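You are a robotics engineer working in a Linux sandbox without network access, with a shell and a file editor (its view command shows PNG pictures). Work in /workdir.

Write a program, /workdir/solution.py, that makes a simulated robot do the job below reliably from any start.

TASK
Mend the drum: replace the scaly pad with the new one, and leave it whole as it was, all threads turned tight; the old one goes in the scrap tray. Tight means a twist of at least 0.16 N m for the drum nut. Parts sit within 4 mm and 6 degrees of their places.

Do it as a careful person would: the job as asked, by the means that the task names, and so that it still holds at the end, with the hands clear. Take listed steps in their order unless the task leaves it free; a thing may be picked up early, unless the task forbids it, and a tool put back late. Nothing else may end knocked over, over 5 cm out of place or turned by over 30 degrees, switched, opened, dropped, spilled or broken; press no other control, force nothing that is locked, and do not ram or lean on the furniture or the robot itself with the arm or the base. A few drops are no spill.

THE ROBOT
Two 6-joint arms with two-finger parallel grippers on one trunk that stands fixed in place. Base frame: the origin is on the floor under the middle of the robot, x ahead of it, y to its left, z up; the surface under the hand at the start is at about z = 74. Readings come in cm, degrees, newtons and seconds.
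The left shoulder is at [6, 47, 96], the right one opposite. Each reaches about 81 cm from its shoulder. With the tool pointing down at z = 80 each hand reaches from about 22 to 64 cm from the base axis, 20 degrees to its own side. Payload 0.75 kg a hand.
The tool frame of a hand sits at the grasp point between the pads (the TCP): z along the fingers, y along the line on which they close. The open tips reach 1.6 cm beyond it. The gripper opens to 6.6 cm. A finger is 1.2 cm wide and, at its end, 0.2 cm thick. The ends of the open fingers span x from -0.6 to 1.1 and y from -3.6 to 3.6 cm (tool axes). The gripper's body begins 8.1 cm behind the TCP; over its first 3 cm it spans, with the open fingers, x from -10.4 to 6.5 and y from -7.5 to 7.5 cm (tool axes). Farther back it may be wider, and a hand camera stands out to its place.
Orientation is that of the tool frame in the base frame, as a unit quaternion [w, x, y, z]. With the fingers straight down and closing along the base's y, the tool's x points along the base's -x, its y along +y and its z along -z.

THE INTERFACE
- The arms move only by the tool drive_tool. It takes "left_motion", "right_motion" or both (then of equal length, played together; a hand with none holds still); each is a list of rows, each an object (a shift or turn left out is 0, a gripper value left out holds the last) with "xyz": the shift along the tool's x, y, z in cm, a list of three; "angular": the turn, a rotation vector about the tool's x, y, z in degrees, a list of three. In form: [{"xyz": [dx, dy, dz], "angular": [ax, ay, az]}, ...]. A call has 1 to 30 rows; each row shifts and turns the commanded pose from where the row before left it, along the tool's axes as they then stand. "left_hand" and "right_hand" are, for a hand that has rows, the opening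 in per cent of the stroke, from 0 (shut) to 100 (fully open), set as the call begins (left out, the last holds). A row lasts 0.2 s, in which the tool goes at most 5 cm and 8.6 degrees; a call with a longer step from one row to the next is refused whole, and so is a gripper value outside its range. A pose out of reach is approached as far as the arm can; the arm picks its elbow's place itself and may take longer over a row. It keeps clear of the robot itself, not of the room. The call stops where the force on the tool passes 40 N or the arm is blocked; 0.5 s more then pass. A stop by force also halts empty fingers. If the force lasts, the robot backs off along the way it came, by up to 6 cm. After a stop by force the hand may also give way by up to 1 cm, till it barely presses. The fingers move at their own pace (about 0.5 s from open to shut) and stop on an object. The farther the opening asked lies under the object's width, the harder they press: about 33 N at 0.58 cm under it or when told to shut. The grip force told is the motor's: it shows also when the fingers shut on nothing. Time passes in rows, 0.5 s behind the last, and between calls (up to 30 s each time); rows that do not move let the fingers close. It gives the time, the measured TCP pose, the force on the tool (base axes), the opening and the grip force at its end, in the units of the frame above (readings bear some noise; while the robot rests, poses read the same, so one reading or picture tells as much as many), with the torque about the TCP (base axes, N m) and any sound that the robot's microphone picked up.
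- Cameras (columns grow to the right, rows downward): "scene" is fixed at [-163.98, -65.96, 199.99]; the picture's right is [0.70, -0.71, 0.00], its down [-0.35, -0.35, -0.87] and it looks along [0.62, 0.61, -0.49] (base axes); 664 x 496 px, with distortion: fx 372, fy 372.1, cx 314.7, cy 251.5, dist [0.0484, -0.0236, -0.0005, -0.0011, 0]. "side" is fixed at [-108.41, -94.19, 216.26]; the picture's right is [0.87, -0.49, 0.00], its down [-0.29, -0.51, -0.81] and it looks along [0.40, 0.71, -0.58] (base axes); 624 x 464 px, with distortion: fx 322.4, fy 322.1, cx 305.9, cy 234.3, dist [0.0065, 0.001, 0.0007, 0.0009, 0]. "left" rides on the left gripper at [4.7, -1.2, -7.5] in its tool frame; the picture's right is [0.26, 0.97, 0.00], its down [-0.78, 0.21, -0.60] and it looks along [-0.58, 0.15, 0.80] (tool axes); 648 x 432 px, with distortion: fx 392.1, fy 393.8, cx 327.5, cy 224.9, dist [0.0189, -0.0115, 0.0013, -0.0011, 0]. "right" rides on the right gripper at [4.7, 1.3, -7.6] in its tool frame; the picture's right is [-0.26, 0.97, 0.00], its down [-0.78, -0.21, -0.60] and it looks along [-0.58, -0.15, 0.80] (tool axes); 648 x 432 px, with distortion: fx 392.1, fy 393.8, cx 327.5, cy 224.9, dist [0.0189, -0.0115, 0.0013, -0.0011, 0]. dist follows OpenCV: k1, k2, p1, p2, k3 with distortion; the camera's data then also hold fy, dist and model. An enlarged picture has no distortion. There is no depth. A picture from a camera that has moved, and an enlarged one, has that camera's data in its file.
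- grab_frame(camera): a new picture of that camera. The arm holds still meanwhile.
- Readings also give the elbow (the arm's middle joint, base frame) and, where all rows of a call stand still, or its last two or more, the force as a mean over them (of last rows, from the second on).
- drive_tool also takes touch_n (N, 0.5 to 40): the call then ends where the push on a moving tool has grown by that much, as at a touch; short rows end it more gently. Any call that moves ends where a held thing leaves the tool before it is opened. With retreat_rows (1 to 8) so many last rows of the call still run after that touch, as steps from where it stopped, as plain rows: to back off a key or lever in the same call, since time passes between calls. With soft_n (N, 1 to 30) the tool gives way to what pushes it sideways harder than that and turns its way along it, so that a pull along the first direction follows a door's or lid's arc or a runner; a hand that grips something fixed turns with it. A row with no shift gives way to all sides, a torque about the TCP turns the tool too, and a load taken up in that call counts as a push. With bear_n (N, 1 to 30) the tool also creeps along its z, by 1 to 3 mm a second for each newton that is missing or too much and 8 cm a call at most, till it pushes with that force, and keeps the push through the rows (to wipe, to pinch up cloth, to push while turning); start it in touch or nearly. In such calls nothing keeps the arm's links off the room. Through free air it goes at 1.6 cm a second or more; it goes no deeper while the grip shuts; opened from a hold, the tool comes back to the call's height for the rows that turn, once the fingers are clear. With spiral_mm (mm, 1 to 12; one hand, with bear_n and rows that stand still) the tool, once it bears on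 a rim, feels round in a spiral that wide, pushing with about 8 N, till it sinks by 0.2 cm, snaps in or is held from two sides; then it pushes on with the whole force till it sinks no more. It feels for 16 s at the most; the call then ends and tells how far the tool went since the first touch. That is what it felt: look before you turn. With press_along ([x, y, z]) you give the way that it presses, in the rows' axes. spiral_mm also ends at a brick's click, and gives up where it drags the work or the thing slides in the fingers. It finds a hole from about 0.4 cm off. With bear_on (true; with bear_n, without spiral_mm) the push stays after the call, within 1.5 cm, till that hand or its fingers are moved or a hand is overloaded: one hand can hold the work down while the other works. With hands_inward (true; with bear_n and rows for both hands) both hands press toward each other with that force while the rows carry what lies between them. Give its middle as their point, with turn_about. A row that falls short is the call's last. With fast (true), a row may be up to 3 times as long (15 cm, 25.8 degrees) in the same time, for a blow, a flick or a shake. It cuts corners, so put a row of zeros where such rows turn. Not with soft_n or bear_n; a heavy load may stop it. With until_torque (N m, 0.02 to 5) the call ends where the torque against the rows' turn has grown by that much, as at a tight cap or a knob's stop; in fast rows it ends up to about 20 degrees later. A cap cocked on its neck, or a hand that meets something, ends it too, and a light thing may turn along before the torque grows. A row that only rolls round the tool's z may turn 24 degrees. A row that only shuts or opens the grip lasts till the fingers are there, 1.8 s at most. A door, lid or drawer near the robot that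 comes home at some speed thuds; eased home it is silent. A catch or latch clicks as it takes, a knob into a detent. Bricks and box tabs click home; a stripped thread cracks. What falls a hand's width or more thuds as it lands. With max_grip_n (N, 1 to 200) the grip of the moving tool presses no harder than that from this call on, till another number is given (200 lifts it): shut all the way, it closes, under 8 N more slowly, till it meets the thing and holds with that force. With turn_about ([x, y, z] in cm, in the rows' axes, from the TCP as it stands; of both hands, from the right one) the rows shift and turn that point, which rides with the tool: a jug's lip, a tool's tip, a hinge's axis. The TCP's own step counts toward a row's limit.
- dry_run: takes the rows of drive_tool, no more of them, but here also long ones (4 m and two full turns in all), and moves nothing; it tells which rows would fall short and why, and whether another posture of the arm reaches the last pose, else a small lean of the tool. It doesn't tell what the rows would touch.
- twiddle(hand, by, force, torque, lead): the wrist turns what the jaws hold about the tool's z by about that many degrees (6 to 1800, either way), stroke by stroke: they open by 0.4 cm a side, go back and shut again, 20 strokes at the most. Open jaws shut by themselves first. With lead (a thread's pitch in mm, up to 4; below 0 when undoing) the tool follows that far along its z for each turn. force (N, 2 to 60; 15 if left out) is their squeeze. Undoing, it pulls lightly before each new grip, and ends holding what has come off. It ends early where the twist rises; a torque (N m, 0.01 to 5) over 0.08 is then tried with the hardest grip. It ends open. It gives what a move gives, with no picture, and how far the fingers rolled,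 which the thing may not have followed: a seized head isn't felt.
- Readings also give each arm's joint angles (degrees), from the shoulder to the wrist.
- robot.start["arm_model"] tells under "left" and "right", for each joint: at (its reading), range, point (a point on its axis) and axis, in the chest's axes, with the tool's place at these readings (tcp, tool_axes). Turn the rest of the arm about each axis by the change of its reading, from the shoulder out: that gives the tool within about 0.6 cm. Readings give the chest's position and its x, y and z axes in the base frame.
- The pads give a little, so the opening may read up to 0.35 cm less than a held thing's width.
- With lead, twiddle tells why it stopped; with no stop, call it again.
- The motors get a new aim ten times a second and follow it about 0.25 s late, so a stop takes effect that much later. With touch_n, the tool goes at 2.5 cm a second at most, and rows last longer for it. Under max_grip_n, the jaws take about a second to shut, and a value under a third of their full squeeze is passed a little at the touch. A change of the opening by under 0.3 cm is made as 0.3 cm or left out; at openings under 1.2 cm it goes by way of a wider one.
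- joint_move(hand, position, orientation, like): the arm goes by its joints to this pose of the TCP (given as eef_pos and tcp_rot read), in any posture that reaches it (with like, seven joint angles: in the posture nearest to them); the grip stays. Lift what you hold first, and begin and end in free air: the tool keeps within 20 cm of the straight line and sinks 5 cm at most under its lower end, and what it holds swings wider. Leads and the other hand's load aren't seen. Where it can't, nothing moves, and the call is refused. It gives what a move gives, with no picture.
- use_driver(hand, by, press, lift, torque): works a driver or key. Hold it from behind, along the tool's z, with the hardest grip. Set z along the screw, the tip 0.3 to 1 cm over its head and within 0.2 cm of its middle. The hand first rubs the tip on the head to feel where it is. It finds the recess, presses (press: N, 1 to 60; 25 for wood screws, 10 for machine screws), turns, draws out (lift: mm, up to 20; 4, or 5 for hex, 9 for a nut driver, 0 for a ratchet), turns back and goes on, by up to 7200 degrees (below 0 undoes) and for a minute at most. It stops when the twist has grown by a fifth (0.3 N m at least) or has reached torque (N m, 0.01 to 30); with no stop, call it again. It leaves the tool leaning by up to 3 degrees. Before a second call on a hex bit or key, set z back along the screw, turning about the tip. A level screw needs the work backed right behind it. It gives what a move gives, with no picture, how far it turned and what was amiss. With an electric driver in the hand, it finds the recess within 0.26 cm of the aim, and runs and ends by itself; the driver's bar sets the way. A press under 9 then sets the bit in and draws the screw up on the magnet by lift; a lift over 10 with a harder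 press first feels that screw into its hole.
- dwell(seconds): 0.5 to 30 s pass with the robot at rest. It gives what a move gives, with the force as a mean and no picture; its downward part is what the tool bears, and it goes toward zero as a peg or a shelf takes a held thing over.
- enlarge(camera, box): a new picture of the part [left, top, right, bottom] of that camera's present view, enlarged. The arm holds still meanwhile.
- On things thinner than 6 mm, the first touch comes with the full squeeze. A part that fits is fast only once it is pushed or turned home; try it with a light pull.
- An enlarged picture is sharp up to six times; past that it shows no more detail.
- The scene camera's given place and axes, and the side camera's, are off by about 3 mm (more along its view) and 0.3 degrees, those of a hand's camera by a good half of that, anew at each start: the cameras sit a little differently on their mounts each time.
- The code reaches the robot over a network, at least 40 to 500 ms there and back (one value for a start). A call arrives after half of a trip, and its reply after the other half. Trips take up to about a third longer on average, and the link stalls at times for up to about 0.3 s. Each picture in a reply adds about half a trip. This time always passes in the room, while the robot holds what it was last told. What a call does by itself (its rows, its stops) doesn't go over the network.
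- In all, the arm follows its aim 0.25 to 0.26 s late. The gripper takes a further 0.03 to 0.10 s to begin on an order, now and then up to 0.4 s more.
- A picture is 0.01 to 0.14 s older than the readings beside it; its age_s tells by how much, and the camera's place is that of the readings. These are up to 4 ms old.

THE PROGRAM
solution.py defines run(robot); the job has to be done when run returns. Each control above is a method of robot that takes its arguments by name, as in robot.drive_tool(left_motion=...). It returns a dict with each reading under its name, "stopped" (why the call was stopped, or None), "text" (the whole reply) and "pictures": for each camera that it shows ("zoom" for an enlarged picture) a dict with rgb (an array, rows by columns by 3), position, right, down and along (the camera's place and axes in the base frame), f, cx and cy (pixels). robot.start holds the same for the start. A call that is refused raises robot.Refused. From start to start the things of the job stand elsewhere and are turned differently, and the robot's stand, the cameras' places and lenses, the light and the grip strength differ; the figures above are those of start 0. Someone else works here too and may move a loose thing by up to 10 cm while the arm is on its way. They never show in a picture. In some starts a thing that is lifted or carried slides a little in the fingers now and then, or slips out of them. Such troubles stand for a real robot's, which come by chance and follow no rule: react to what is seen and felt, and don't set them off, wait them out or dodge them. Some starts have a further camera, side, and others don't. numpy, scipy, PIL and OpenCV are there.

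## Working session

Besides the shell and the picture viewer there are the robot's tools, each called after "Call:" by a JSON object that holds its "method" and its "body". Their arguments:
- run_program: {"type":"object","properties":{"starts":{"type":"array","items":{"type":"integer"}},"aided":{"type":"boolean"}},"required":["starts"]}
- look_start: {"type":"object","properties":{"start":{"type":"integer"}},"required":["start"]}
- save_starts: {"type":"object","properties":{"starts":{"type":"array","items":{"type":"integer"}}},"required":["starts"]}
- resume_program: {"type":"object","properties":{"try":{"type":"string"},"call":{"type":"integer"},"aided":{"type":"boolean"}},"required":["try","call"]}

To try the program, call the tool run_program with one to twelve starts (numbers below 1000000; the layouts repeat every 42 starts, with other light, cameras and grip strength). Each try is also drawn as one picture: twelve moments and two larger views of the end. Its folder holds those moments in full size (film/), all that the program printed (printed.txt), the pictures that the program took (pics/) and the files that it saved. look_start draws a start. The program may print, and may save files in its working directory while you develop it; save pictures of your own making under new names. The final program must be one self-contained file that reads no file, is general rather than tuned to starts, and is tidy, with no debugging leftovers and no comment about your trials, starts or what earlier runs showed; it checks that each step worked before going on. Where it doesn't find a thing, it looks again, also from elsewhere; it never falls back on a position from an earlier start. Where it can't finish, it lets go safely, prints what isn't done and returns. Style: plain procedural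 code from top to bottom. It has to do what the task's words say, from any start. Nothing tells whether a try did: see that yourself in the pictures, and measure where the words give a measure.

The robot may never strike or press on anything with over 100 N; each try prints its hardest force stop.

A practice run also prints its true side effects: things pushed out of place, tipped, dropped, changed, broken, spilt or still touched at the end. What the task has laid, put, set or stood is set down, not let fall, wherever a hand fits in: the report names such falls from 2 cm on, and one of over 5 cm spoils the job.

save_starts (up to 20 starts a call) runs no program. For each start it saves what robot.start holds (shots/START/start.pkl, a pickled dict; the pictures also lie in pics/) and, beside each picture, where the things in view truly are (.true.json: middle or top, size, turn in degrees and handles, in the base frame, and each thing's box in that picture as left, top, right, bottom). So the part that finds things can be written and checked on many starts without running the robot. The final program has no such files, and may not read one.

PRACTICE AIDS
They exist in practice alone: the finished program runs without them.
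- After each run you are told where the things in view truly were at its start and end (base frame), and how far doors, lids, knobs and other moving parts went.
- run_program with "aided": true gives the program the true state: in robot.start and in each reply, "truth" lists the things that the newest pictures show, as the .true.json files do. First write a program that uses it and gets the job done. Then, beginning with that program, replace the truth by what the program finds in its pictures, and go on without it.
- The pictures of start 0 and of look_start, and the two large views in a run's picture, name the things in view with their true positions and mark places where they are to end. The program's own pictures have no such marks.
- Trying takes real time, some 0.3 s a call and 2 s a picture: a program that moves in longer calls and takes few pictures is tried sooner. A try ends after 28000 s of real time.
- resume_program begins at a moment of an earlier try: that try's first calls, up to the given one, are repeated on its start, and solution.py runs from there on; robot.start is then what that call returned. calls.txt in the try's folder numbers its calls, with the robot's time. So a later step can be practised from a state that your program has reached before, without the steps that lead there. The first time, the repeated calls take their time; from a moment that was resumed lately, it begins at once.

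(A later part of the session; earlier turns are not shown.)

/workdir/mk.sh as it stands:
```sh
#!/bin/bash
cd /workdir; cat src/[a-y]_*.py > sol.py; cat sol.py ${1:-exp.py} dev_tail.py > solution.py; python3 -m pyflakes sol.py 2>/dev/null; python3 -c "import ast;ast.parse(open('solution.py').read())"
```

```bash
cd /workdir && sed -n 1400,1963p sol.py
```

```text
    raise Trouble('the bush does not snap in')


def roll(arm, angle, lead=0., per_row=24, **options):
    """Turn the hand clockwise about its own axis, and follow a thread of that lead."""
    count = int(abs(angle) / per_row) + 1
    return drive(arm, [{'xyz': [0, 0, lead * angle / 360 / count], 'angular': [0, 0, angle / count]}] * count, **options)


def wound(arm):
    """How far the wrist is turned clockwise."""
    return -arm.side * joints(arm)[5]


def torque(arm):
    """The torque (N m) against a clockwise turn."""
    return -pose(arm)[1][:, 2] @ link.now[arm.name + '_wrist_torque']


def nut_rise(arm):
    """How far the nut stands above its seat, seen at a slant."""
    for swing in (0, 20, -20):
        view = view_from(arm, on_axle(arm, NUT.seat + 1), 15, 17, swing)
        wheel = locate(view, WHEEL, arm.drum, 2, ON_DRUM, stack([], [COLLAR, NUT]))
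        if wheel:
            seat = wheel.p + (NUT.seat - WHEEL.seat) * wheel.rot[:, 2]
            fits = [fit([view], NUT, seat + up * UP, wheel.rot, ON_AXLE, (5, 3, 2)) for up in np.arange(0, 1, .2)]
            nut = best_of(fits)
            if nut.support > FAIR and has_colour(view, NUT, nut.p):
                return nut.p[2] - seat[2]
    raise Trouble('the nut is not seen on the axle')


def over_nut(arm, up):
    reach(arm, on_axle(arm, NUT.seat + up + 3.6), working(arm, arm.drum), 1.5, opening=NUT.width + 1.6)
    reach(arm, on_axle(arm, NUT.seat + up + 2.), pointing(bearing(arm, arm.drum), 0), 1.)


def grip_nut(arm, up, angle):
    """Grip the nut from straight above, with the wrist wound to the given angle."""
    roll(arm, angle - wound(arm))
    rot = pose(arm)[1]
    rot = turn(np.degrees(np.cross(rot[:, 2], -UP))) @ rot
    settle(arm, on_axle(arm, NUT.seat + up + 1.7), rot, .12, .2, 6)
    close_on(arm, NUT, on_axle(arm, NUT.seat + up))


def leave_nut(arm):
    roll(arm, -wound(arm))
    reach(arm, on_axle(arm, PIN_TOP + 3), working(arm, arm.drum), 1.5)


def unscrew(arm):
    """Turn the nut till it rests on the end of the thread."""
    up = nut_rise(arm)
    for _ in range(3):
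        over_nut(arm, up)
        for _ in range(max(2, int(np.ceil((NUT_RUN - up) / THREAD * 360 / 300 + 1.8)))):
            grip_nut(arm, up, 150)
            roll(arm, -300, THREAD)
            open_on(arm, 1.6)
            up = min(up + THREAD * 300 / 360, NUT_RUN)
        leave_nut(arm)
        up = nut_rise(arm)
        if up > NUT_RUN - .2:
            return
    raise Trouble('the nut does not come up the thread')


def turn_tight(arm, idle):
    """Turn the gripped nut on in small steps while it resists. True once it has taken the twist asked for."""
    firm = 0
    for step in range(12):
        extra = torque(arm) - idle
        firm += extra > TIGHT
        if firm == 3 or firm == 2 and extra > TIGHT + .08 or extra > 2 * TIGHT:
            return True
        if extra < .04 and step > 2 or wound(arm) > 160:
            break
        roll(arm, 3.5, THREAD)
    return firm > 1


def run_down(arm, up):
    """Turn the nut down its thread, stroke by stroke. True once it is tight."""
    free_torques = [.07] * 3
    for _ in range(12):
        grip_nut(arm, up, -150)
        tight = False
        for _ in range(20):
            fast, before, idle = up > 2.5 * THREAD, wound(arm), np.median(free_torques)
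            done = roll(arm, min(120 - before, 100 if fast else 15), THREAD, 24 if fast else 15, until_torque=.2)
            up -= THREAD * (wound(arm) - before) / 360
            if done and torque(arm) < idle + .07:
                free_torques.append(torque(arm))
            else:
                tight = turn_tight(arm, idle)
            if tight or wound(arm) > 112:
                break
        open_on(arm, 1.6)
        if tight:
            return True
    return False


def tighten(arm):
    if not see_on_axle(arm, NUT):
        raise Trouble('the nut is not on the axle')
    up = nut_rise(arm)
    over_nut(arm, up)
    tight = run_down(arm, up)
    leave_nut(arm)
    if not tight:
        raise Trouble('the nut does not get tight')
    if nut_rise(arm) > .3:
        raise Trouble('the nut jams above its seat')


# ---------------------------------------------------------------- finding the pads

def stencil(view, pad):
    """The view with nothing left in it but what has the pad's colour and, for the scaly pad, its mottling."""
    alike = np.linalg.norm(tint(cv2.medianBlur(np.uint8(view.image), 9).astype(np.float32)) - pad.tint, axis=2) < .21
    if pad is OLD_PAD:
        shade = np.log(view.image.mean(2) + 4)
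        flecks = cv2.GaussianBlur(shade, (0, 0), 1.5) - cv2.GaussianBlur(shade, (0, 0), 3)
        alike &= cv2.blur(np.float32(np.abs(flecks) > .0055), (13, 13)) > .42
    solid = cv2.morphologyEx(cv2.medianBlur(np.uint8(255 * alike), 11), cv2.MORPH_CLOSE, np.ones((9, 9)))
    solid = cv2.morphologyEx(solid, cv2.MORPH_OPEN, cv2.getStructuringElement(cv2.MORPH_ELLIPSE, (19, 19)))
    return SimpleNamespace(**dict(vars(view), image=np.dstack([cv2.GaussianBlur(np.float32(solid), (0, 0), 2)] * 3), grain=4))


def overlap(mask, found):
    """The share of a fitted pad's outside that lies on the stencil, less the share of a band round it that does."""
    ends = np.vstack([circle(0, 0, PAD.face[0], z, 32)[0] for z in (0, 12)])
    inside, hollow = np.zeros((2,) + mask.covered.shape, np.uint8)
    for image, points in ((inside, ends), (hollow, circle(0, 0, PAD.bore, 12, 32)[0])):
        pixels = np.clip(project(mask, found.p + points @ found.rot.T), -5000, 5000)
        cv2.fillConvexPoly(image, cv2.convexHull(pixels.astype(np.int32)), 1)
    on, free = mask.image[..., 0] / 255, mask.covered == 0
    wall, band = free & (inside > hollow), free & (cv2.dilate(inside, np.ones((31, 31))) > inside)
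    return (on * wall).sum() / max(wall.sum(), 1) - (on * band).sum() / max(band.sum(), 1)


def guess_poses(view, mask):
    """Feet and axes of pads, at all slants, that are drawn onto the largest patch of the stencil."""
    filled = cv2.GaussianBlur(mask.image[..., 0] * (view.covered == 0), (0, 0), 40)
    ray = view.axes @ np.r_[(cv2.minMaxLoc(filled)[3] - view.centre) / view.focal, 1]
    slants = [(BOARD + 7, yaw, tilt) for tilt, step in ((0, 360), (25, 60), (55, 40), (85, 30)) for yaw in range(0, 360, step)]
    slants += [(CAGE_TOP + 4, yaw, tilt) for _, yaw, tilt in slants[:7]]
    hull, poses = SimpleNamespace(solids=PAD.solids, rings=[]), []
    for z, yaw, tilt in slants:
        rot = turn(tilt * heading(yaw))
        middle = view.eye + ray * (z - view.eye[2]) / ray[2]
        rough = fit([mask], hull, middle - 6 * rot[:, 2], rot, (4, 4, .1, .3, .3, .3), (50, 36, 24))
        rough = fit([mask], hull, rough.p, rough.rot, (4, 4, 2, 5, 5, 5), (20, 14, 8))
        poses.append((rough.p, rough.rot))
    return poses


def fit_slanted(view, mask, foot, rot):
    """Fit a pad with its top toward the camera. Ends that are seen edge-on match any line, and don't count."""
    if rot[:, 2] @ (view.eye - foot - 6 * rot[:, 2]) < 0:
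        foot, rot = foot + 12 * rot[:, 2], rot @ UPTURNED
    found = fit([view], PAD, foot, rot, COCKED, (12, 9, 6, 4, 3, 2, 2))
    ray = view.eye - found.p - 12 * found.rot[:, 2]
    found.overlap = overlap(mask, found) * (abs(found.rot[:, 2] @ ray) > .08 * np.linalg.norm(ray))
    found.merit = found.support + found.overlap
    return found


def locate_pad(view, pad):
    """Find a pad where it is expected, else at whatever place and slant. None if it isn't seen."""
    mask = stencil(view, pad)
    fits = [fit([view], pad, pad.place + shift, pad.axes, ON_DRUM, (12, 9, 6, 4, 3, 2)) for shift in ROUND_ABOUT[:12]]
    best = best_of(fits)
    if best.support > GOOD and best.seen > .8 and overlap(mask, best) > .3:
        return best
    if np.count_nonzero(mask.image[..., 0] > 128) < 3000:
        return None
    fits = [fit_slanted(view, mask, *start) for start in [(best.p, best.rot)] + guess_poses(view, mask)]
    for shift, tip in np.random.default_rng(0).normal(size=(90, 2, 3)):
        fits.sort(key=lambda found: -found.merit)
        near = fits[int(tip[2] ** 2)]
        rot = turn(7 * tip) @ near.rot
        fits.append(fit_slanted(view, mask, near.p + 12 * (near.rot - rot)[:, 2] + .8 * shift, rot))
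    best = best_of(fits)
    return best if best.support > .62 and best.overlap > .5 and best.seen > .6 else None


def find_pad(arm, pad):
    """Search ever farther round the place where a pad was last, from changing sides."""
    middle = pad.place + 6 * pad.axes[:, 2]
    for number, shift in enumerate(ROUND_ABOUT[[0, 0, 0, 3, 4, 1, 2, 8, 9, 10, 11, 12, 13]]):
        gaze = at_height(middle + 10 * shift, min(middle[2] + 6 * pad.axes[2, 2], CAGE_TOP + 3))
        if in_reach(arm, gaze, 5):
            found = locate_pad(view_from(arm, gaze, 0, 36, (0, 40, -40)[number % 3]), pad)
            if found:
                return found
    raise Trouble('the %s was not found' % pad.name)


def see_pad(arm, pad):
    """Measure a pad's place and axes, till it is found where it was expected."""
    for _ in range(5):
        found = find_pad(arm, pad)
        axes = found.rot
        if axes[2, 2] < 0:
            found.p, axes = found.p + 12 * axes[:, 2], axes @ UPTURNED
        axes = UPRIGHT if axes[2, 2] > .997 else axes
        moved = np.linalg.norm(found.p + 6 * axes[:, 2] - pad.place - 6 * pad.axes[:, 2])
        same_slant = abs(axes[:, 2] @ pad.axes[:, 2]) > .98
        pad.place, pad.axes, pad.missed = found.p, axes, pad.missed and moved < 1
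        if moved < 2 and same_slant:
            return
    raise Trouble('the %s could not be measured' % pad.name)


# ---------------------------------------------------------------- moving the pads

def wall_grip(yaw, pitch, side):
    """From an upright pad's foot to the tool that pinches its wall on one side, and the tool's axes."""
    rot = pointing(yaw, pitch)
    wall = 5.15 * heading(yaw + 90 * side)
    return at_height(wall - rot @ [.05, 0, .6], 10.45 + heading(abs(pitch)) @ [1.6, .9, 0]), rot


def usual_grip(arm):
    """The grip with which a pad gets on and off the cage, given as other_grip() gives one."""
    yaw = bearing(arm, arm.drum)
    for _ in range(3):
        yaw = bearing(arm, arm.drum + 5.15 * heading(yaw + 90 * arm.side))
    for pitch in range(30, 61, 3):
        offset, rot = wall_grip(yaw, pitch, arm.side)
        if stretch(arm, at_height(arm.drum, PAD_CARRY) + offset, rot) < 58.3:
            break
    return (offset, rot), rot, (offset, rot)


def other_grip(arm, pad):
    """A grip for a pad that is askew or astray, the tool's axes once the pad is upright, and the same grip
    turned for standing it at its home. The pad's place and axes are then those with the gripped end as its top."""
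    ends = [(pad.place, pad.axes), (pad.place + 12 * pad.axes[:, 2], pad.axes @ UPTURNED)]
    ways = [(foot, axes, yaw, pitch, side) for foot, axes in ends if axes[2, 2] > -.35
            for yaw in range(0, 360, 20) for pitch in (30, 45, 58, 0, -25, -42) for side in (1, -1)]
    ways.sort(key=lambda way: (way[1] @ pointing(*way[2:4]))[2, 2])
    for foot, axes, yaw, pitch, side in ways:
        offset, rot = wall_grip(yaw, pitch, side)
        p, take, top = foot + axes @ offset, axes @ rot, PAD_CARRY + offset[2]
        before, after = p + 3 * axes[:, 2], at_height(p, top) if off_axle(arm, foot) < 6 else p + 7 * UP
        to_pad = [(before + 7 * UP, take), (before, take), (p, take), (after, take)]
        if take[2, 2] > -.4 or min(p[2] - 2, *(p + BODY @ take.T)[:, 2]) < BOARD + 4 or not can_go(arm, to_pad):
            continue
        for swing in (0, 45, -45, 90, -90):
            level, leave = wall_grip(bearing(arm, pad.home) + swing, pitch, side)
            for upright in (leave, pointing(bearing(arm, p), pitch)):
                route = to_pad + [(at_height(p, top), upright), (at_height(pad.home + level, top), leave),
                                  (pad.home + level, leave)]
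                room = min(min(clearance(arm, pad, *step), finger_room(arm, pad, *step)) for step in route)
                if room > .8 and can_go(arm, route):
                    pad.place, pad.axes = foot, axes
                    return (offset, rot), upright, (level, leave)
    raise Trouble('the %s lies where it cannot be gripped' % pad.name)


def pinch_pad(arm, pad, usual):
    """Take a pad that has just been measured by its wall. False if it wasn't there to be taken."""
    (offset, rot), upright, level = usual_grip(arm) if usual else other_grip(arm, pad)
    p, rot, axis = pad.place + pad.axes @ offset, pad.axes @ rot, pad.axes[:, 2]
    if usual:
        go_over(arm, p + 3 * axis, rot, opening=3.3)
    else:
        reach(arm, p + 3 * axis + 7 * UP, rot)
        reach(arm, p + 3 * axis, rot, opening=4.5)
    settle(arm, p + 2.6 * axis, rot, .2, .5, 3)
    if off_axle(arm, pad.place) > 6 and not pad.missed:
        pad.missed = fit([blurred(look(arm))], pad, pad.place, pad.axes, ON_TABLE, (6, 4, 3, 2)).support < .7
        if pad.missed:
            return False
    reach(arm, p + .3 * axis, rot, 1.)
    settle(arm, p, rot, .1, .15, 6)
    p, rot = pose(arm)
    width = grip(arm, 0, pad.squeeze if off_axle(arm, pad.place) < 6 else 9 if usual else 25)
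    arm.holds = SimpleNamespace(part=pad, p=rot.T @ (pad.place - p), rot=rot.T @ pad.axes, least=.5,
                                upright=upright, level=level)
    if not 1 < width < 2.3:
        leave_pad(arm)
    return arm.holds is not None


def leave_pad(arm):
    ease(arm)
    (p, rot), pad = pose(arm), arm.holds.part
    pad.place, pad.axes, arm.holds = held_foot(arm), rot @ arm.holds.rot, None
    grip(arm, 3.3)
    reach(arm, p + 4 * pad.axes[:, 2] - 1.5 * rot[:, 2], rot, 1.)
    reach(arm, at_height(p + 4 * pad.axes[:, 2] - 4 * rot[:, 2], max(p[2] + 8, PIN_TOP + 4)), rot)


def raise_pad(arm):
    """Lift the held pad straight up, off the cage if it is on it, then set it upright, higher than the axle."""
    (p, rot), foot = pose(arm), held_foot(arm)
    top, clear = at_height(p, PAD_CARRY + arm.holds.level[0][2]), p + 7 * UP
    if off_axle(arm, foot) < 6:
        sag = PAD.face[0] * np.linalg.norm((rot @ arm.holds.rot)[:2, 2])
        if not slide(arm, at_height(p, min(p[2] + max(3, CAGE_TOP + .7 + sag - foot[2]), top[2])), rot):
            leave_pad(arm)
            raise Trouble('a pad is stuck on the cage')
        clear = top
    reach(arm, clear, rot, 1.)
    reach(arm, top, arm.holds.upright, 1.5)


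def stand_pad(arm):
    """Carry the raised pad to its home and stand it there."""
    pad, (offset, rot) = arm.holds.part, arm.holds.level
    reach(arm, at_height(pad.home, PAD_CARRY) + offset, rot, 2.)
    reach(arm, pad.home + offset + 4.5 * UP, rot, 2.)
    settle(arm, pad.home + offset + 1.2 * UP, rot, .3, .4, 4)
    pad.fallen = dive(arm, 2.5)
    leave_pad(arm)


def see_hanging(arm):
    """Measure from the side, with the other hand's camera, the pad that hangs over the cage, squashed to an oval.
    Gives how far it has sunk in the fingers, and how far it is tilted."""
    foot, toward = on_axle(arm.mate, held_foot(arm)[2]), arm.side * arm.holds.level[1][:, 1]
    pivot = foot + 5.15 * toward + 11 * UP
    guesses = [turn(tilt * np.cross(toward, UP)) @ (UPRIGHT - squash * np.outer(toward, toward))
               for tilt in (0, 7, 14, 21) for squash in np.arange(0, .55, .04)]
    fits = []
    for swing in (0, 15, -15):
        view = view_from(arm.mate, foot + 6 * UP, 25, 36, swing)
        fits += [fit([view], PAD, pivot + rot @ (foot - pivot), rot, COCKED, (12, 9, 6, 4, 3, 2, 2)) for rot in guesses]
        found = best_of(fits)
        if found.support > .75:
            break
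    return foot[2] + 6 - centre_of(PAD, found)[2], np.degrees(np.arccos(min(found.rot[2, 2], 1)))


def slip_on(arm):
    """Carry the raised pad to the cage and let it down to its seat. The firm grip that keeps it from swinging
    also squashes its bore, so that grip is relaxed once the cage's rim steadies the pad."""
    offset, rot = arm.holds.level
    reach(arm, on_axle(arm, PAD_CARRY) + offset, rot, 2.)
    reach(arm, on_axle(arm, CAGE_TOP + 4.5) + offset, rot, 1.5)
    sunk, tilt = see_hanging(arm)
    offset = offset + np.clip(sunk + tilt / 10 - .3, 0, 2.5) * UP
    arm.holds.level = offset, rot
    if sunk > 1.1 or tilt > 5.5:
        raise Trouble('the new pad has slid in the fingers')
    reach(arm, on_axle(arm, CAGE_TOP + 1.7) + offset, rot, 1.)
    settle(arm, on_axle(arm, CAGE_TOP + .7) + offset, rot, .1, .3, 8, TOUCH)
    dive(arm, 2.)
    ease(arm)
    grip(arm, 1.6, 3)
    if slide(arm, on_axle(arm, PAD.seat + .4) + offset, rot):
        dive(arm, 1.5, 1.5 * TOUCH)
    if held_foot(arm)[2] > PAD.seat + 2:
        grip(arm, 0, PAD.squeeze)
        raise Trouble('the new pad catches on the cage')
    PAD.fallen = False
    leave_pad(arm)


def stands_at(pad, place, leeway):
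    return pad.axes is UPRIGHT and np.linalg.norm(pad.place - place) < leeway and abs(pad.place[2] - place[2]) < 1.5


def scrap_pad(arm):
    """Stand the old pad in the scrap tray."""
    for _ in range(6):
        see_pad(arm, OLD_PAD)
        find_tray(arm)
        if stands_at(OLD_PAD, OLD_PAD.home, 4.5) and not OLD_PAD.fallen:
            return
        usual = stands_at(OLD_PAD, on_axle(arm, PAD.seat), 2) or stands_at(OLD_PAD, OLD_PAD.home, 6)
        if pinch_pad(arm, OLD_PAD, usual):
            raise_pad(arm)
            stand_pad(arm)
    raise Trouble('the scaly pad does not get into the tray')


def fit_pad(arm):
    """Put the new pad on the cage. If it is found askew or astray, stand it down first for a fresh grip."""
    for _ in range(8):
        see_pad(arm, PAD)
        if stands_at(PAD, on_axle(arm, PAD.seat), .9) and not PAD.fallen:
            return
        ready = stands_at(PAD, PAD.home, 12) and off_axle(arm, PAD.place) > 12.5
        if not pinch_pad(arm, PAD, ready or stands_at(PAD, on_axle(arm, PAD.seat), 2)):
            continue
        raise_pad(arm)
        if not ready:
            stand_pad(arm)
            continue
        try:
            slip_on(arm)
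        finally:
            rest(arm.mate)
    raise Trouble('the new pad does not go onto the cage')


# ---------------------------------------------------------------- the job

def fetch(arm, part):
    """Get a part into the hand, from the axle or from wherever else it is."""
    wheel = (part.fallen or off_axle(arm, part.place) < 4) and see_on_axle(arm, part)
    if not wheel:
        pick_up(arm, part)
        return
    part.fallen = False
    if part.spin is None:
        part.spin = spin(wheel)
    if part is BUSH:
        pull_bush(arm)
        return
    if part is NUT:
        unscrew(arm)
    foot = on_axle(arm, part.seat + NUT_RUN * (part is NUT))
    hover(arm, part, foot, working(arm, foot))
    pinch(arm, part, foot, wheel.rot, working(arm, foot))
    lift_off(arm)


def park(arm, part):
    """Take a part off the drum and stand it on the table. One that has fallen where it can't be got at
    is left there till the pads have been moved."""
    choose_places(arm, ORDER[:ORDER.index(part) + 1])
    try:
        fetch(arm, part)
        set_down(arm)
    except Astray as trouble:
        if not part.fallen:
            raise
        print('Left for later:', trouble)


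def put_back(arm, part):
    """Put a part back on the drum."""
    fetch(arm, part)
    link.heard = ''
    put_on(arm, part.seat + NUT_RUN * (part is NUT))
    if part is BUSH:
        press_home(arm)
    let_go(arm)
    if not see_on_axle(arm, part):
        part.fallen = True
        raise Trouble('the %s is not on its seat' % part.name)


def turn_wheel(arm):
    """Turn the seated wheel till its six holes are where they were."""
    for _ in range(3):
        wheel = see_on_axle(arm, WHEEL)
        if not wheel:
            raise Trouble('the end wheel is not on the axle')
        angle = 0 if WHEEL.spin is None else (spin(wheel) - WHEEL.spin + 30) % 60 - 30
        if abs(angle) < 3:
            return
        rot = pointing(bearing(arm, arm.drum), 0)
        hover(arm, WHEEL, arm.drum, rot)
        pinch(arm, WHEEL, arm.drum, wheel.rot, rot)
        roll(arm, angle, per_row=8)
        let_go(arm)


def free_hand(arm):
    """Put down what the hand still holds, and rise clear."""
    if arm.holds and arm.holds.part in ORDER:
        foot = held_foot(arm)
        if off_axle(arm, foot) < 1 and foot[2] < PIN_TOP - arm.holds.part.mouth - .5:
            let_go(arm)
        else:
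            go_up(arm, 3)
            set_down(arm)
    elif arm.holds and off_axle(arm, held_foot(arm)) < 3 and held_foot(arm)[2] < PAD.seat + 2:
        leave_pad(arm)
    elif arm.holds:
        raise_pad(arm)
        stand_pad(arm)
    if link.now[arm.name + '_opening'] > .3:
        grip(arm, link.now[arm.name + '_opening'] + 1)
    p, rot = pose(arm)
    travel(arm, at_height(p, max(p[2], CARRY)), rot, 2.)


def recover(arm):
    for _ in range(2):
        try:
            return free_hand(arm)
        except Trouble as trouble:
            print('Mishap:', trouble)


def persist(step, arm, *parts):
    """Do a step. Where it goes wrong, free the hand and begin it anew from what is then seen."""
    for tries_left in range(7, -1, -1):
        try:
            return step(arm, *parts)
        except Trouble as trouble:
            print('Mishap:', trouble)
            recover(arm)
            if not tries_left:
                raise


def survey(arm):
    """Calibrate an arm on the drum. The left one also finds the new pad, the right one the tray."""
    calibrate([arm, arm.mate], arm)
    if arm.name == 'left':
        PAD.place = PAD.home = search(arm, PAD, at_height(arm.drum + [0, 25, 0], BOARD), ON_TABLE).p
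    else:
        find_tray(arm)
    rest(arm)


def prepare(left, right):
    """Get both arms ready. Gives the one that is nearer to the drum."""
    for arm in (left, right):
        persist(find_fingers, arm)
    for arm in (left, right):
        persist(rest, arm)
    for arm in (left, right):
        persist(survey, arm)
    worker = min((left, right), key=lambda arm: np.linalg.norm(arm.drum - arm.shoulder))
    for part in ORDER + [OLD_PAD]:
        part.place = on_axle(worker, part.seat)
    return worker


def job_list(left, right, worker):
    """The job in its order: words for each step, the function that does it, the arm, and the part."""
    job = [('take off the ' + part.name, park, worker, part) for part in ORDER[::-1]]
    job += [('put the scaly pad into the tray', scrap_pad, right), ('fit the new pad', fit_pad, left)]
    for part in ORDER:
        job.append(('put back the ' + part.name, put_back, worker, part))
        if part is WHEEL:
            job.append(('turn the end wheel as it was', turn_wheel, worker))
        if part is NUT:
            job.append(('tighten the drum nut', tighten, worker))
    return job


def run(robot):
    link.robot, link.now = robot, robot.start
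    left, right = new_arm('left', robot.start), new_arm('right', robot.start)
    left.mate, right.mate = right, left
    for part in ORDER + [PAD, OLD_PAD]:
        part.fallen, part.missed, part.home, part.spin, part.axes = False, False, None, None, UPRIGHT
    job = job_list(left, right, None)
    try:
        job = job_list(left, right, prepare(left, right))
        while job:
            _, step, arm, *parts = job[0]
            persist(step, arm, *parts)
            job.pop(0)
            if not job or job[0][2] is not arm:
                persist(rest, arm)
    except Trouble as trouble:
        print('Stopped, as %s.' % trouble)
        for arm in (left, right):
            recover(arm)
    print('Not done: ' + '; '.join(words for words, *_ in job) if job else 'The drum is mended.')
```

```bash
cd /workdir && ./mk.sh && cp sol.py solution.py && python3 -c "import ast;ast.parse(open('solution.py').read())" && grep -n "open(\|truth\|pickle\|imwrite" solution.py; cmp sol.py solution.py && echo same
```

```text
same
```

Call:
{"method": "run_program", "body": {"starts": [40,41,222,223,224,225,226,227,228,229,230,231]}}

```text
start 40: the program ran to its end; ended at 1365 s after 741 calls; force stops 0; side effects: none; picture: runs/080_start40/film.png
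truly, at the start (base frame, cm): new pad middle [48.3, 19.1, 81.2], turned -80.0 degrees; end wheel middle [46.5, -11.0, 90.0], turned -90.0 degrees; scaly pad middle [46.5, -11.0, 83.4], turned -90.0 degrees; scrap top [46.0, -37.5, 75.6], turned -90.0 degrees; scrap tray middle [46.0, -37.5, 76.9], turned -90.0 degrees; drum cage middle [46.5, -11.0, 85.5], turned -90.0 degrees; drum kit board middle [42.0, -11.0, 75.5], turned -90.0 degrees; drum leaflet middle [78.5, -38.0, 87.3], turned -75.0 degrees
truly, at the end (base frame, cm): new pad middle [49.4, 17.8, 81.2], turned -86.0 degrees; end wheel middle [46.0, -61.9, 75.4], turned -150.0 degrees; thrust collar middle [35.9, -70.1, 74.5], turned -166.0 degrees; drum nut middle [30.1, -67.2, 74.7], turned -153.0 degrees; axle bush middle [33.3, -60.9, 74.9], turned -157.0 degrees; scaly pad middle [45.8, -37.6, 81.6], turned -88.0 degrees; scrap top [46.0, -37.5, 75.6], turned -90.0 degrees; scrap tray middle [46.0, -37.5, 76.9], turned -90.0 degrees; drum cage middle [46.5, -11.0, 85.5], turned -91.0 degrees; drum kit board middle [42.0, -11.0, 75.5], turned -90.0 degrees
Mishap: the drum nut slipped out of the fingers
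Mishap: the new pad has slid in the fingers
Mishap: the new pad has slid in the fingers
Mishap: the new pad has slid in the fingers
Mishap: the new pad has slid in the fingers
Mishap: the new pad has slid in the fingers
Mishap: the new pad has slid in the fingers
Mishap: the new pad has slid in the fingers
Mishap: the new pad has slid in the fingers
Stopped, as the new pad has slid in the fingers.
Not done: fit the new pad; put back the end wheel; turn the end wheel as it was; put back the thrust collar; put back the drum nut; tighten the drum nut; put back the axle bush

start 41: the program ran to its end; ended at 1037 s after 812 calls; force stops 0; side effects: none; picture: runs/080_start41/film.png
truly, at the start (base frame, cm): new pad middle [32.0, 16.0, 81.2], turned 107.0 degrees; end wheel middle [36.5, -1.0, 90.0], turned -90.0 degrees; scaly pad middle [36.5, -1.0, 83.4], turned -90.0 degrees; scrap top [36.0, -27.5, 75.6], turned -90.0 degrees; drum cage middle [36.5, -1.0, 85.5], turned -90.0 degrees; drum kit board middle [32.0, -1.0, 75.5], turned -90.0 degrees; scrap tray middle [36.0, -27.5, 76.9], turned -90.0 degrees
truly, at the end (base frame, cm): new pad middle [36.5, -1.0, 83.4], turned 105.0 degrees; end wheel middle [36.5, -0.9, 90.0], turned -92.0 degrees; scaly pad middle [35.6, -27.3, 81.6], turned -88.0 degrees; scrap top [36.0, -27.5, 75.6], turned -90.0 degrees; scrap tray middle [36.0, -27.5, 76.9], turned -90.0 degrees; drum leaflet middle [65.2, -30.6, 87.3], turned -81.0 degrees
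The drum is mended.

start 222: the program ran to its end; ended at 1064 s after 864 calls; force stops 0; side effects: none; picture: runs/080_start222/film.png
truly, at the start (base frame, cm): new pad middle [44.6, 23.4, 81.2], turned 95.0 degrees; end wheel middle [41.5, 4.0, 90.0], turned -90.0 degrees; thrust collar middle [41.5, 4.0, 91.9], turned -90.0 degrees; drum nut middle [41.5, 4.0, 93.1], turned -90.0 degrees; axle bush middle [41.5, 4.0, 95.0], turned -90.0 degrees; scaly pad middle [41.5, 4.0, 83.4], turned -90.0 degrees; scrap top [41.0, -22.5, 75.6], turned -90.0 degrees; drum cage middle [41.5, 4.0, 85.5], turned -90.0 degrees; drum kit board middle [37.0, 4.0, 75.5], turned -90.0 degrees; scrap tray middle [41.0, -22.5, 76.9], turned -90.0 degrees
truly, at the end (base frame, cm): new pad middle [41.5, 4.0, 83.4], turned 92.0 degrees; end wheel middle [41.5, 4.0, 90.0], turned -91.0 degrees; thrust collar middle [41.5, 3.9, 91.9], turned -56.0 degrees; drum nut middle [41.5, 4.0, 93.1], turned 18.0 degrees; axle bush middle [41.5, 4.0, 95.0], turned -91.0 degrees; scaly pad middle [41.8, -22.5, 81.6], turned -93.0 degrees; scrap top [41.0, -22.5, 75.6], turned -90.0 degrees; drum cage middle [41.5, 4.0, 85.5], turned -93.0 degrees; scrap tray middle [41.0, -22.5, 76.9], turned -90.0 degrees
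Mishap: the drum nut slipped out of the fingers
Mishap: the right arm was stopped on its way to [ 36. -36. 110.]
The drum is mended.

start 223: the program ran to its end; ended at 1239 s after 862 calls; force stops 0; side effects: none; picture: runs/080_start223/film.png
truly, at the start (base frame, cm): new pad middle [42.0, 28.0, 81.2], turned -136.0 degrees; end wheel middle [36.5, -1.0, 90.0], turned -90.0 degrees; thrust collar middle [36.5, -1.0, 91.9], turned -90.0 degrees; drum nut middle [36.5, -1.0, 93.1], turned -90.0 degrees; axle bush middle [36.5, -1.0, 95.0], turned -90.0 degrees; scaly pad middle [36.5, -1.0, 83.4], turned -90.0 degrees; scrap top [36.0, -27.5, 75.6], turned -90.0 degrees; drum cage middle [36.5, -1.0, 85.5], turned -90.0 degrees; scrap tray middle [36.0, -27.5, 76.9], turned -90.0 degrees; drum kit board middle [32.0, -1.0, 75.5], turned -90.0 degrees; drum leaflet middle [63.0, -30.2, 87.3], turned -95.0 degrees
truly, at the end (base frame, cm): new pad middle [36.6, -1.0, 83.4], turned -140.0 degrees; end wheel middle [36.5, -1.0, 90.0], turned -91.0 degrees; drum nut middle [36.5, -1.0, 93.1], turned -154.0 degrees; scaly pad middle [36.1, -28.0, 81.6], turned -90.0 degrees; scrap top [36.0, -27.5, 75.6], turned -90.0 degrees; scrap tray middle [36.0, -27.5, 76.9], turned -90.0 degrees; drum leaflet middle [63.0, -30.2, 87.3], turned -95.0 degrees
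Mishap: the drum nut slipped out of the fingers
The drum is mended.

start 224: the program ran to its end; ended at 1257 s after 787 calls; force stops 0; side effects: none; picture: runs/080_start224/film.png
truly, at the start (base frame, cm): new pad middle [44.4, 28.6, 81.2], turned -110.0 degrees; end wheel middle [36.5, 4.0, 90.0], turned -90.0 degrees; thrust collar middle [36.5, 4.0, 91.9], turned -90.0 degrees; drum nut middle [36.5, 4.0, 93.1], turned -90.0 degrees; axle bush middle [36.5, 4.0, 95.0], turned -90.0 degrees; scaly pad middle [36.5, 4.0, 83.4], turned -90.0 degrees; scrap top [36.0, -22.5, 75.6], turned -90.0 degrees; drum cage middle [36.5, 4.0, 85.5], turned -90.0 degrees; drum kit board middle [32.0, 4.0, 75.5], turned -90.0 degrees; scrap tray middle [36.0, -22.5, 76.9], turned -90.0 degrees
truly, at the end (base frame, cm): new pad middle [36.4, 3.9, 83.4], turned -111.0 degrees; end wheel middle [36.5, 4.0, 90.0], turned -92.0 degrees; thrust collar middle [36.5, 4.0, 91.9], turned -92.0 degrees; drum nut middle [36.5, 4.0, 93.1], turned -2.0 degrees; axle bush middle [36.5, 4.0, 95.0], turned -92.0 degrees; scaly pad middle [36.1, -22.4, 81.6], turned -90.0 degrees; scrap tray middle [36.0, -22.5, 76.9], turned -90.0 degrees; drum leaflet middle [63.6, -20.0, 87.3], turned -98.0 degrees; drum cage middle [36.5, 4.0, 85.5], turned -93.0 degrees
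Mishap: the drum nut slipped out of the fingers
Mishap: the drum nut slipped out of the fingers
The drum is mended.

start 225: the program ran to its end; ended at 887 s after 697 calls; force stops 0; side effects: none; picture: runs/080_start225/film.png
truly, at the start (base frame, cm): new pad middle [36.2, 29.2, 81.2], turned -141.0 degrees; end wheel middle [36.5, -6.0, 90.0], turned -90.0 degrees; thrust collar middle [36.5, -6.0, 91.9], turned -90.0 degrees; drum nut middle [36.5, -6.0, 93.1], turned -90.0 degrees; scaly pad middle [36.5, -6.0, 83.4], turned -90.0 degrees; scrap top [36.0, -32.5, 75.6], turned -90.0 degrees; scrap tray middle [36.0, -32.5, 76.9], turned -90.0 degrees; drum cage middle [36.5, -6.0, 85.5], turned -90.0 degrees; drum kit board middle [32.0, -6.0, 75.5], turned -90.0 degrees; drum leaflet middle [62.3, -35.5, 87.3], turned -84.0 degrees
truly, at the end (base frame, cm): new pad middle [36.4, -6.1, 83.4], turned -142.0 degrees; end wheel middle [36.5, -6.0, 90.0], turned -95.0 degrees; drum nut middle [36.5, -6.0, 93.1], turned -24.0 degrees; scaly pad middle [35.9, -32.3, 81.6], turned -89.0 degrees; scrap top [36.0, -32.5, 75.6], turned -90.0 degrees; scrap tray middle [36.0, -32.5, 76.9], turned -90.0 degrees; drum leaflet middle [62.3, -35.5, 87.3], turned -84.0 degrees; drum cage middle [36.5, -6.0, 85.5], turned -93.0 degrees
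The drum is mended.

start 226: the program ran to its end; ended at 1173 s after 747 calls; force stops 0; side effects: none; picture: runs/080_start226/film.png
truly, at the start (base frame, cm): new pad middle [39.0, 17.4, 81.2], turned -60.0 degrees; end wheel middle [36.5, -1.0, 90.0], turned -90.0 degrees; thrust collar middle [36.5, -1.0, 91.9], turned -90.0 degrees; drum nut middle [36.5, -1.0, 93.1], turned -90.0 degrees; axle bush middle [36.5, -1.0, 95.0], turned -90.0 degrees; scaly pad middle [36.5, -1.0, 83.4], turned -90.0 degrees; scrap top [36.0, -27.5, 75.6], turned -90.0 degrees; drum cage middle [36.5, -1.0, 85.5], turned -90.0 degrees; drum kit board middle [32.0, -1.0, 75.5], turned -90.0 degrees; scrap tray middle [36.0, -27.5, 76.9], turned -90.0 degrees
truly, at the end (base frame, cm): new pad middle [36.5, -1.1, 83.4], turned -62.0 degrees; end wheel middle [36.5, -1.0, 90.0], turned -91.0 degrees; thrust collar middle [36.5, -1.0, 91.9], turned -91.0 degrees; drum nut middle [36.5, -1.0, 93.1], turned 42.0 degrees; axle bush middle [36.5, -1.0, 95.0], turned -89.0 degrees; scaly pad middle [36.1, -27.7, 81.6], turned -88.0 degrees; scrap top [36.0, -27.5, 75.6], turned -90.0 degrees; scrap tray middle [36.0, -27.5, 76.9], turned -90.0 degrees; drum leaflet middle [66.1, -28.1, 87.3], turned -93.0 degrees
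The drum is mended.

start 227: the program ran to its end; ended at 1128 s after 848 calls; force stops 0; side effects: none; picture: runs/080_start227/film.png
truly, at the start (base frame, cm): new pad middle [43.5, 27.9, 81.2], turned -29.0 degrees; end wheel middle [41.5, -6.0, 90.0], turned -90.0 degrees; drum nut middle [41.5, -6.0, 93.1], turned -90.0 degrees; axle bush middle [41.5, -6.0, 95.0], turned -90.0 degrees; scaly pad middle [41.5, -6.0, 83.4], turned -90.0 degrees; scrap top [41.0, -32.5, 75.6], turned -90.0 degrees; drum cage middle [41.5, -6.0, 85.5], turned -90.0 degrees; drum kit board middle [37.0, -6.0, 75.5], turned -90.0 degrees; scrap tray middle [41.0, -32.5, 76.9], turned -90.0 degrees
truly, at the end (base frame, cm): new pad middle [41.5, -6.1, 83.4], turned -31.0 degrees; end wheel middle [41.5, -6.0, 90.0], turned -90.0 degrees; thrust collar middle [41.5, -6.0, 91.9], turned -170.0 degrees; drum nut middle [41.5, -6.0, 93.1], turned -41.0 degrees; axle bush middle [41.5, -6.0, 95.0], turned -89.0 degrees; scaly pad middle [40.9, -33.1, 81.6], turned -90.0 degrees; scrap top [41.0, -32.5, 75.6], turned -90.0 degrees; scrap tray middle [41.0, -32.5, 76.9], turned -90.0 degrees; drum cage middle [41.5, -6.0, 85.5], turned -92.0 degrees
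Mishap: the thrust collar slipped out of the fingers
Mishap: the thrust collar slipped out of the fingers
The drum is mended.

start 228: the program ran to its end; ended at 942 s after 710 calls; force stops 0; side effects: none; picture: runs/080_start228/film.png
truly, at the start (base frame, cm): new pad middle [42.1, 20.1, 81.2], turned -167.0 degrees; end wheel middle [41.5, 4.0, 90.0], turned -90.0 degrees; drum nut middle [41.5, 4.0, 93.1], turned -90.0 degrees; scaly pad middle [41.5, 4.0, 83.4], turned -90.0 degrees; scrap top [41.0, -22.5, 75.6], turned -90.0 degrees; drum cage middle [41.5, 4.0, 85.5], turned -90.0 degrees; drum kit board middle [37.0, 4.0, 75.5], turned -90.0 degrees; scrap tray middle [41.0, -22.5, 76.9], turned -90.0 degrees
truly, at the end (base frame, cm): new pad middle [41.4, 3.9, 83.4], turned -174.0 degrees; end wheel middle [41.5, 4.0, 90.0], turned -90.0 degrees; thrust collar middle [41.5, 4.0, 91.9], turned -85.0 degrees; drum nut middle [41.5, 4.0, 93.1], turned -35.0 degrees; axle bush middle [41.5, 4.0, 95.0], turned -92.0 degrees; scaly pad middle [41.4, -22.7, 81.6], turned -85.0 degrees; scrap top [41.0, -22.5, 75.6], turned -90.0 degrees; scrap tray middle [41.0, -22.5, 76.9], turned -90.0 degrees; drum leaflet middle [67.1, -18.5, 87.3], turned -85.0 degrees; drum cage middle [41.5, 4.0, 85.5], turned -93.0 degrees
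The drum is mended.

start 229: the program ran to its end; ended at 934 s after 736 calls; force stops 0; side effects: none; picture: runs/080_start229/film.png
truly, at the start (base frame, cm): new pad middle [36.6, 24.3, 81.2], turned 63.0 degrees; end wheel middle [41.5, 4.0, 90.0], turned -90.0 degrees; drum nut middle [41.5, 4.0, 93.1], turned -90.0 degrees; scaly pad middle [41.5, 4.0, 83.4], turned -90.0 degrees; scrap top [41.0, -22.5, 75.6], turned -90.0 degrees; drum cage middle [41.5, 4.0, 85.5], turned -90.0 degrees; drum kit board middle [37.0, 4.0, 75.5], turned -90.0 degrees; scrap tray middle [41.0, -22.5, 76.9], turned -90.0 degrees
truly, at the end (base frame, cm): new pad middle [41.5, 3.8, 83.4], turned 58.0 degrees; end wheel middle [41.5, 4.0, 90.0], turned -88.0 degrees; thrust collar middle [41.5, 4.0, 91.9], turned -88.0 degrees; drum nut middle [41.5, 4.0, 93.1], turned 31.0 degrees; axle bush middle [41.5, 4.0, 95.0], turned -91.0 degrees; scaly pad middle [41.1, -23.0, 81.6], turned -88.0 degrees; scrap top [41.0, -22.5, 75.6], turned -90.0 degrees; scrap tray middle [41.0, -22.5, 76.9], turned -90.0 degrees; drum cage middle [41.5, 4.0, 85.5], turned -93.0 degrees
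The drum is mended.

start 230: the program ran to its end; ended at 900 s after 724 calls; force stops 0; side effects: none; picture: runs/080_start230/film.png
truly, at the start (base frame, cm): new pad middle [50.2, 13.1, 81.2], turned -76.0 degrees; end wheel middle [41.5, -6.0, 90.0], turned -90.0 degrees; drum nut middle [41.5, -6.0, 93.1], turned -90.0 degrees; axle bush middle [41.5, -6.0, 95.0], turned -90.0 degrees; scaly pad middle [41.5, -6.0, 83.4], turned -90.0 degrees; scrap top [41.0, -32.5, 75.6], turned -90.0 degrees; drum cage middle [41.5, -6.0, 85.5], turned -90.0 degrees; drum kit board middle [37.0, -6.0, 75.5], turned -90.0 degrees; scrap tray middle [41.0, -32.5, 76.9], turned -90.0 degrees
truly, at the end (base frame, cm): new pad middle [41.5, -6.1, 83.4], turned -82.0 degrees; end wheel middle [41.6, -6.0, 90.0], turned -90.0 degrees; thrust collar middle [41.5, -6.1, 91.9], turned -171.0 degrees; drum nut middle [41.5, -6.0, 93.1], turned 21.0 degrees; axle bush middle [41.5, -6.0, 95.0], turned -88.0 degrees; scaly pad middle [40.8, -32.5, 81.6], turned -87.0 degrees; scrap top [41.0, -32.5, 75.6], turned -90.0 degrees; scrap tray middle [41.0, -32.5, 76.9], turned -90.0 degrees; drum cage middle [41.5, -6.0, 85.5], turned -91.0 degrees
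The drum is mended.

start 231: the program ran to its end; ended at 1135 s after 722 calls; force stops 0; side effects: none; picture: runs/080_start231/film.png
truly, at the start (base frame, cm): new pad middle [41.4, 22.7, 81.2], turned 39.0 degrees; end wheel middle [36.5, 4.0, 90.0], turned -90.0 degrees; thrust collar middle [36.5, 4.0, 91.9], turned -90.0 degrees; drum nut middle [36.5, 4.0, 93.1], turned -90.0 degrees; axle bush middle [36.5, 4.0, 95.0], turned -90.0 degrees; scaly pad middle [36.5, 4.0, 83.4], turned -90.0 degrees; scrap top [36.0, -22.5, 75.6], turned -90.0 degrees; drum cage middle [36.5, 4.0, 85.5], turned -90.0 degrees; scrap tray middle [36.0, -22.5, 76.9], turned -90.0 degrees; drum kit board middle [32.0, 4.0, 75.5], turned -90.0 degrees
truly, at the end (base frame, cm): new pad middle [36.4, 3.9, 83.4], turned 41.0 degrees; end wheel middle [36.5, 4.0, 90.0], turned -89.0 degrees; thrust collar middle [36.5, 3.9, 91.9], turned -62.0 degrees; drum nut middle [36.5, 4.0, 93.1], turned 121.0 degrees; axle bush middle [36.5, 4.0, 95.0], turned -98.0 degrees; scaly pad middle [35.9, -22.5, 81.6], turned -87.0 degrees; scrap top [36.0, -22.5, 75.6], turned -90.0 degrees; scrap tray middle [36.0, -22.5, 76.9], turned -90.0 degrees; drum leaflet middle [66.4, -25.3, 87.3], turned -108.0 degrees; drum cage middle [36.5, 4.0, 85.5], turned -92.0 degrees
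Mishap: the end wheel slipped out of the fingers
The drum is mended.
```

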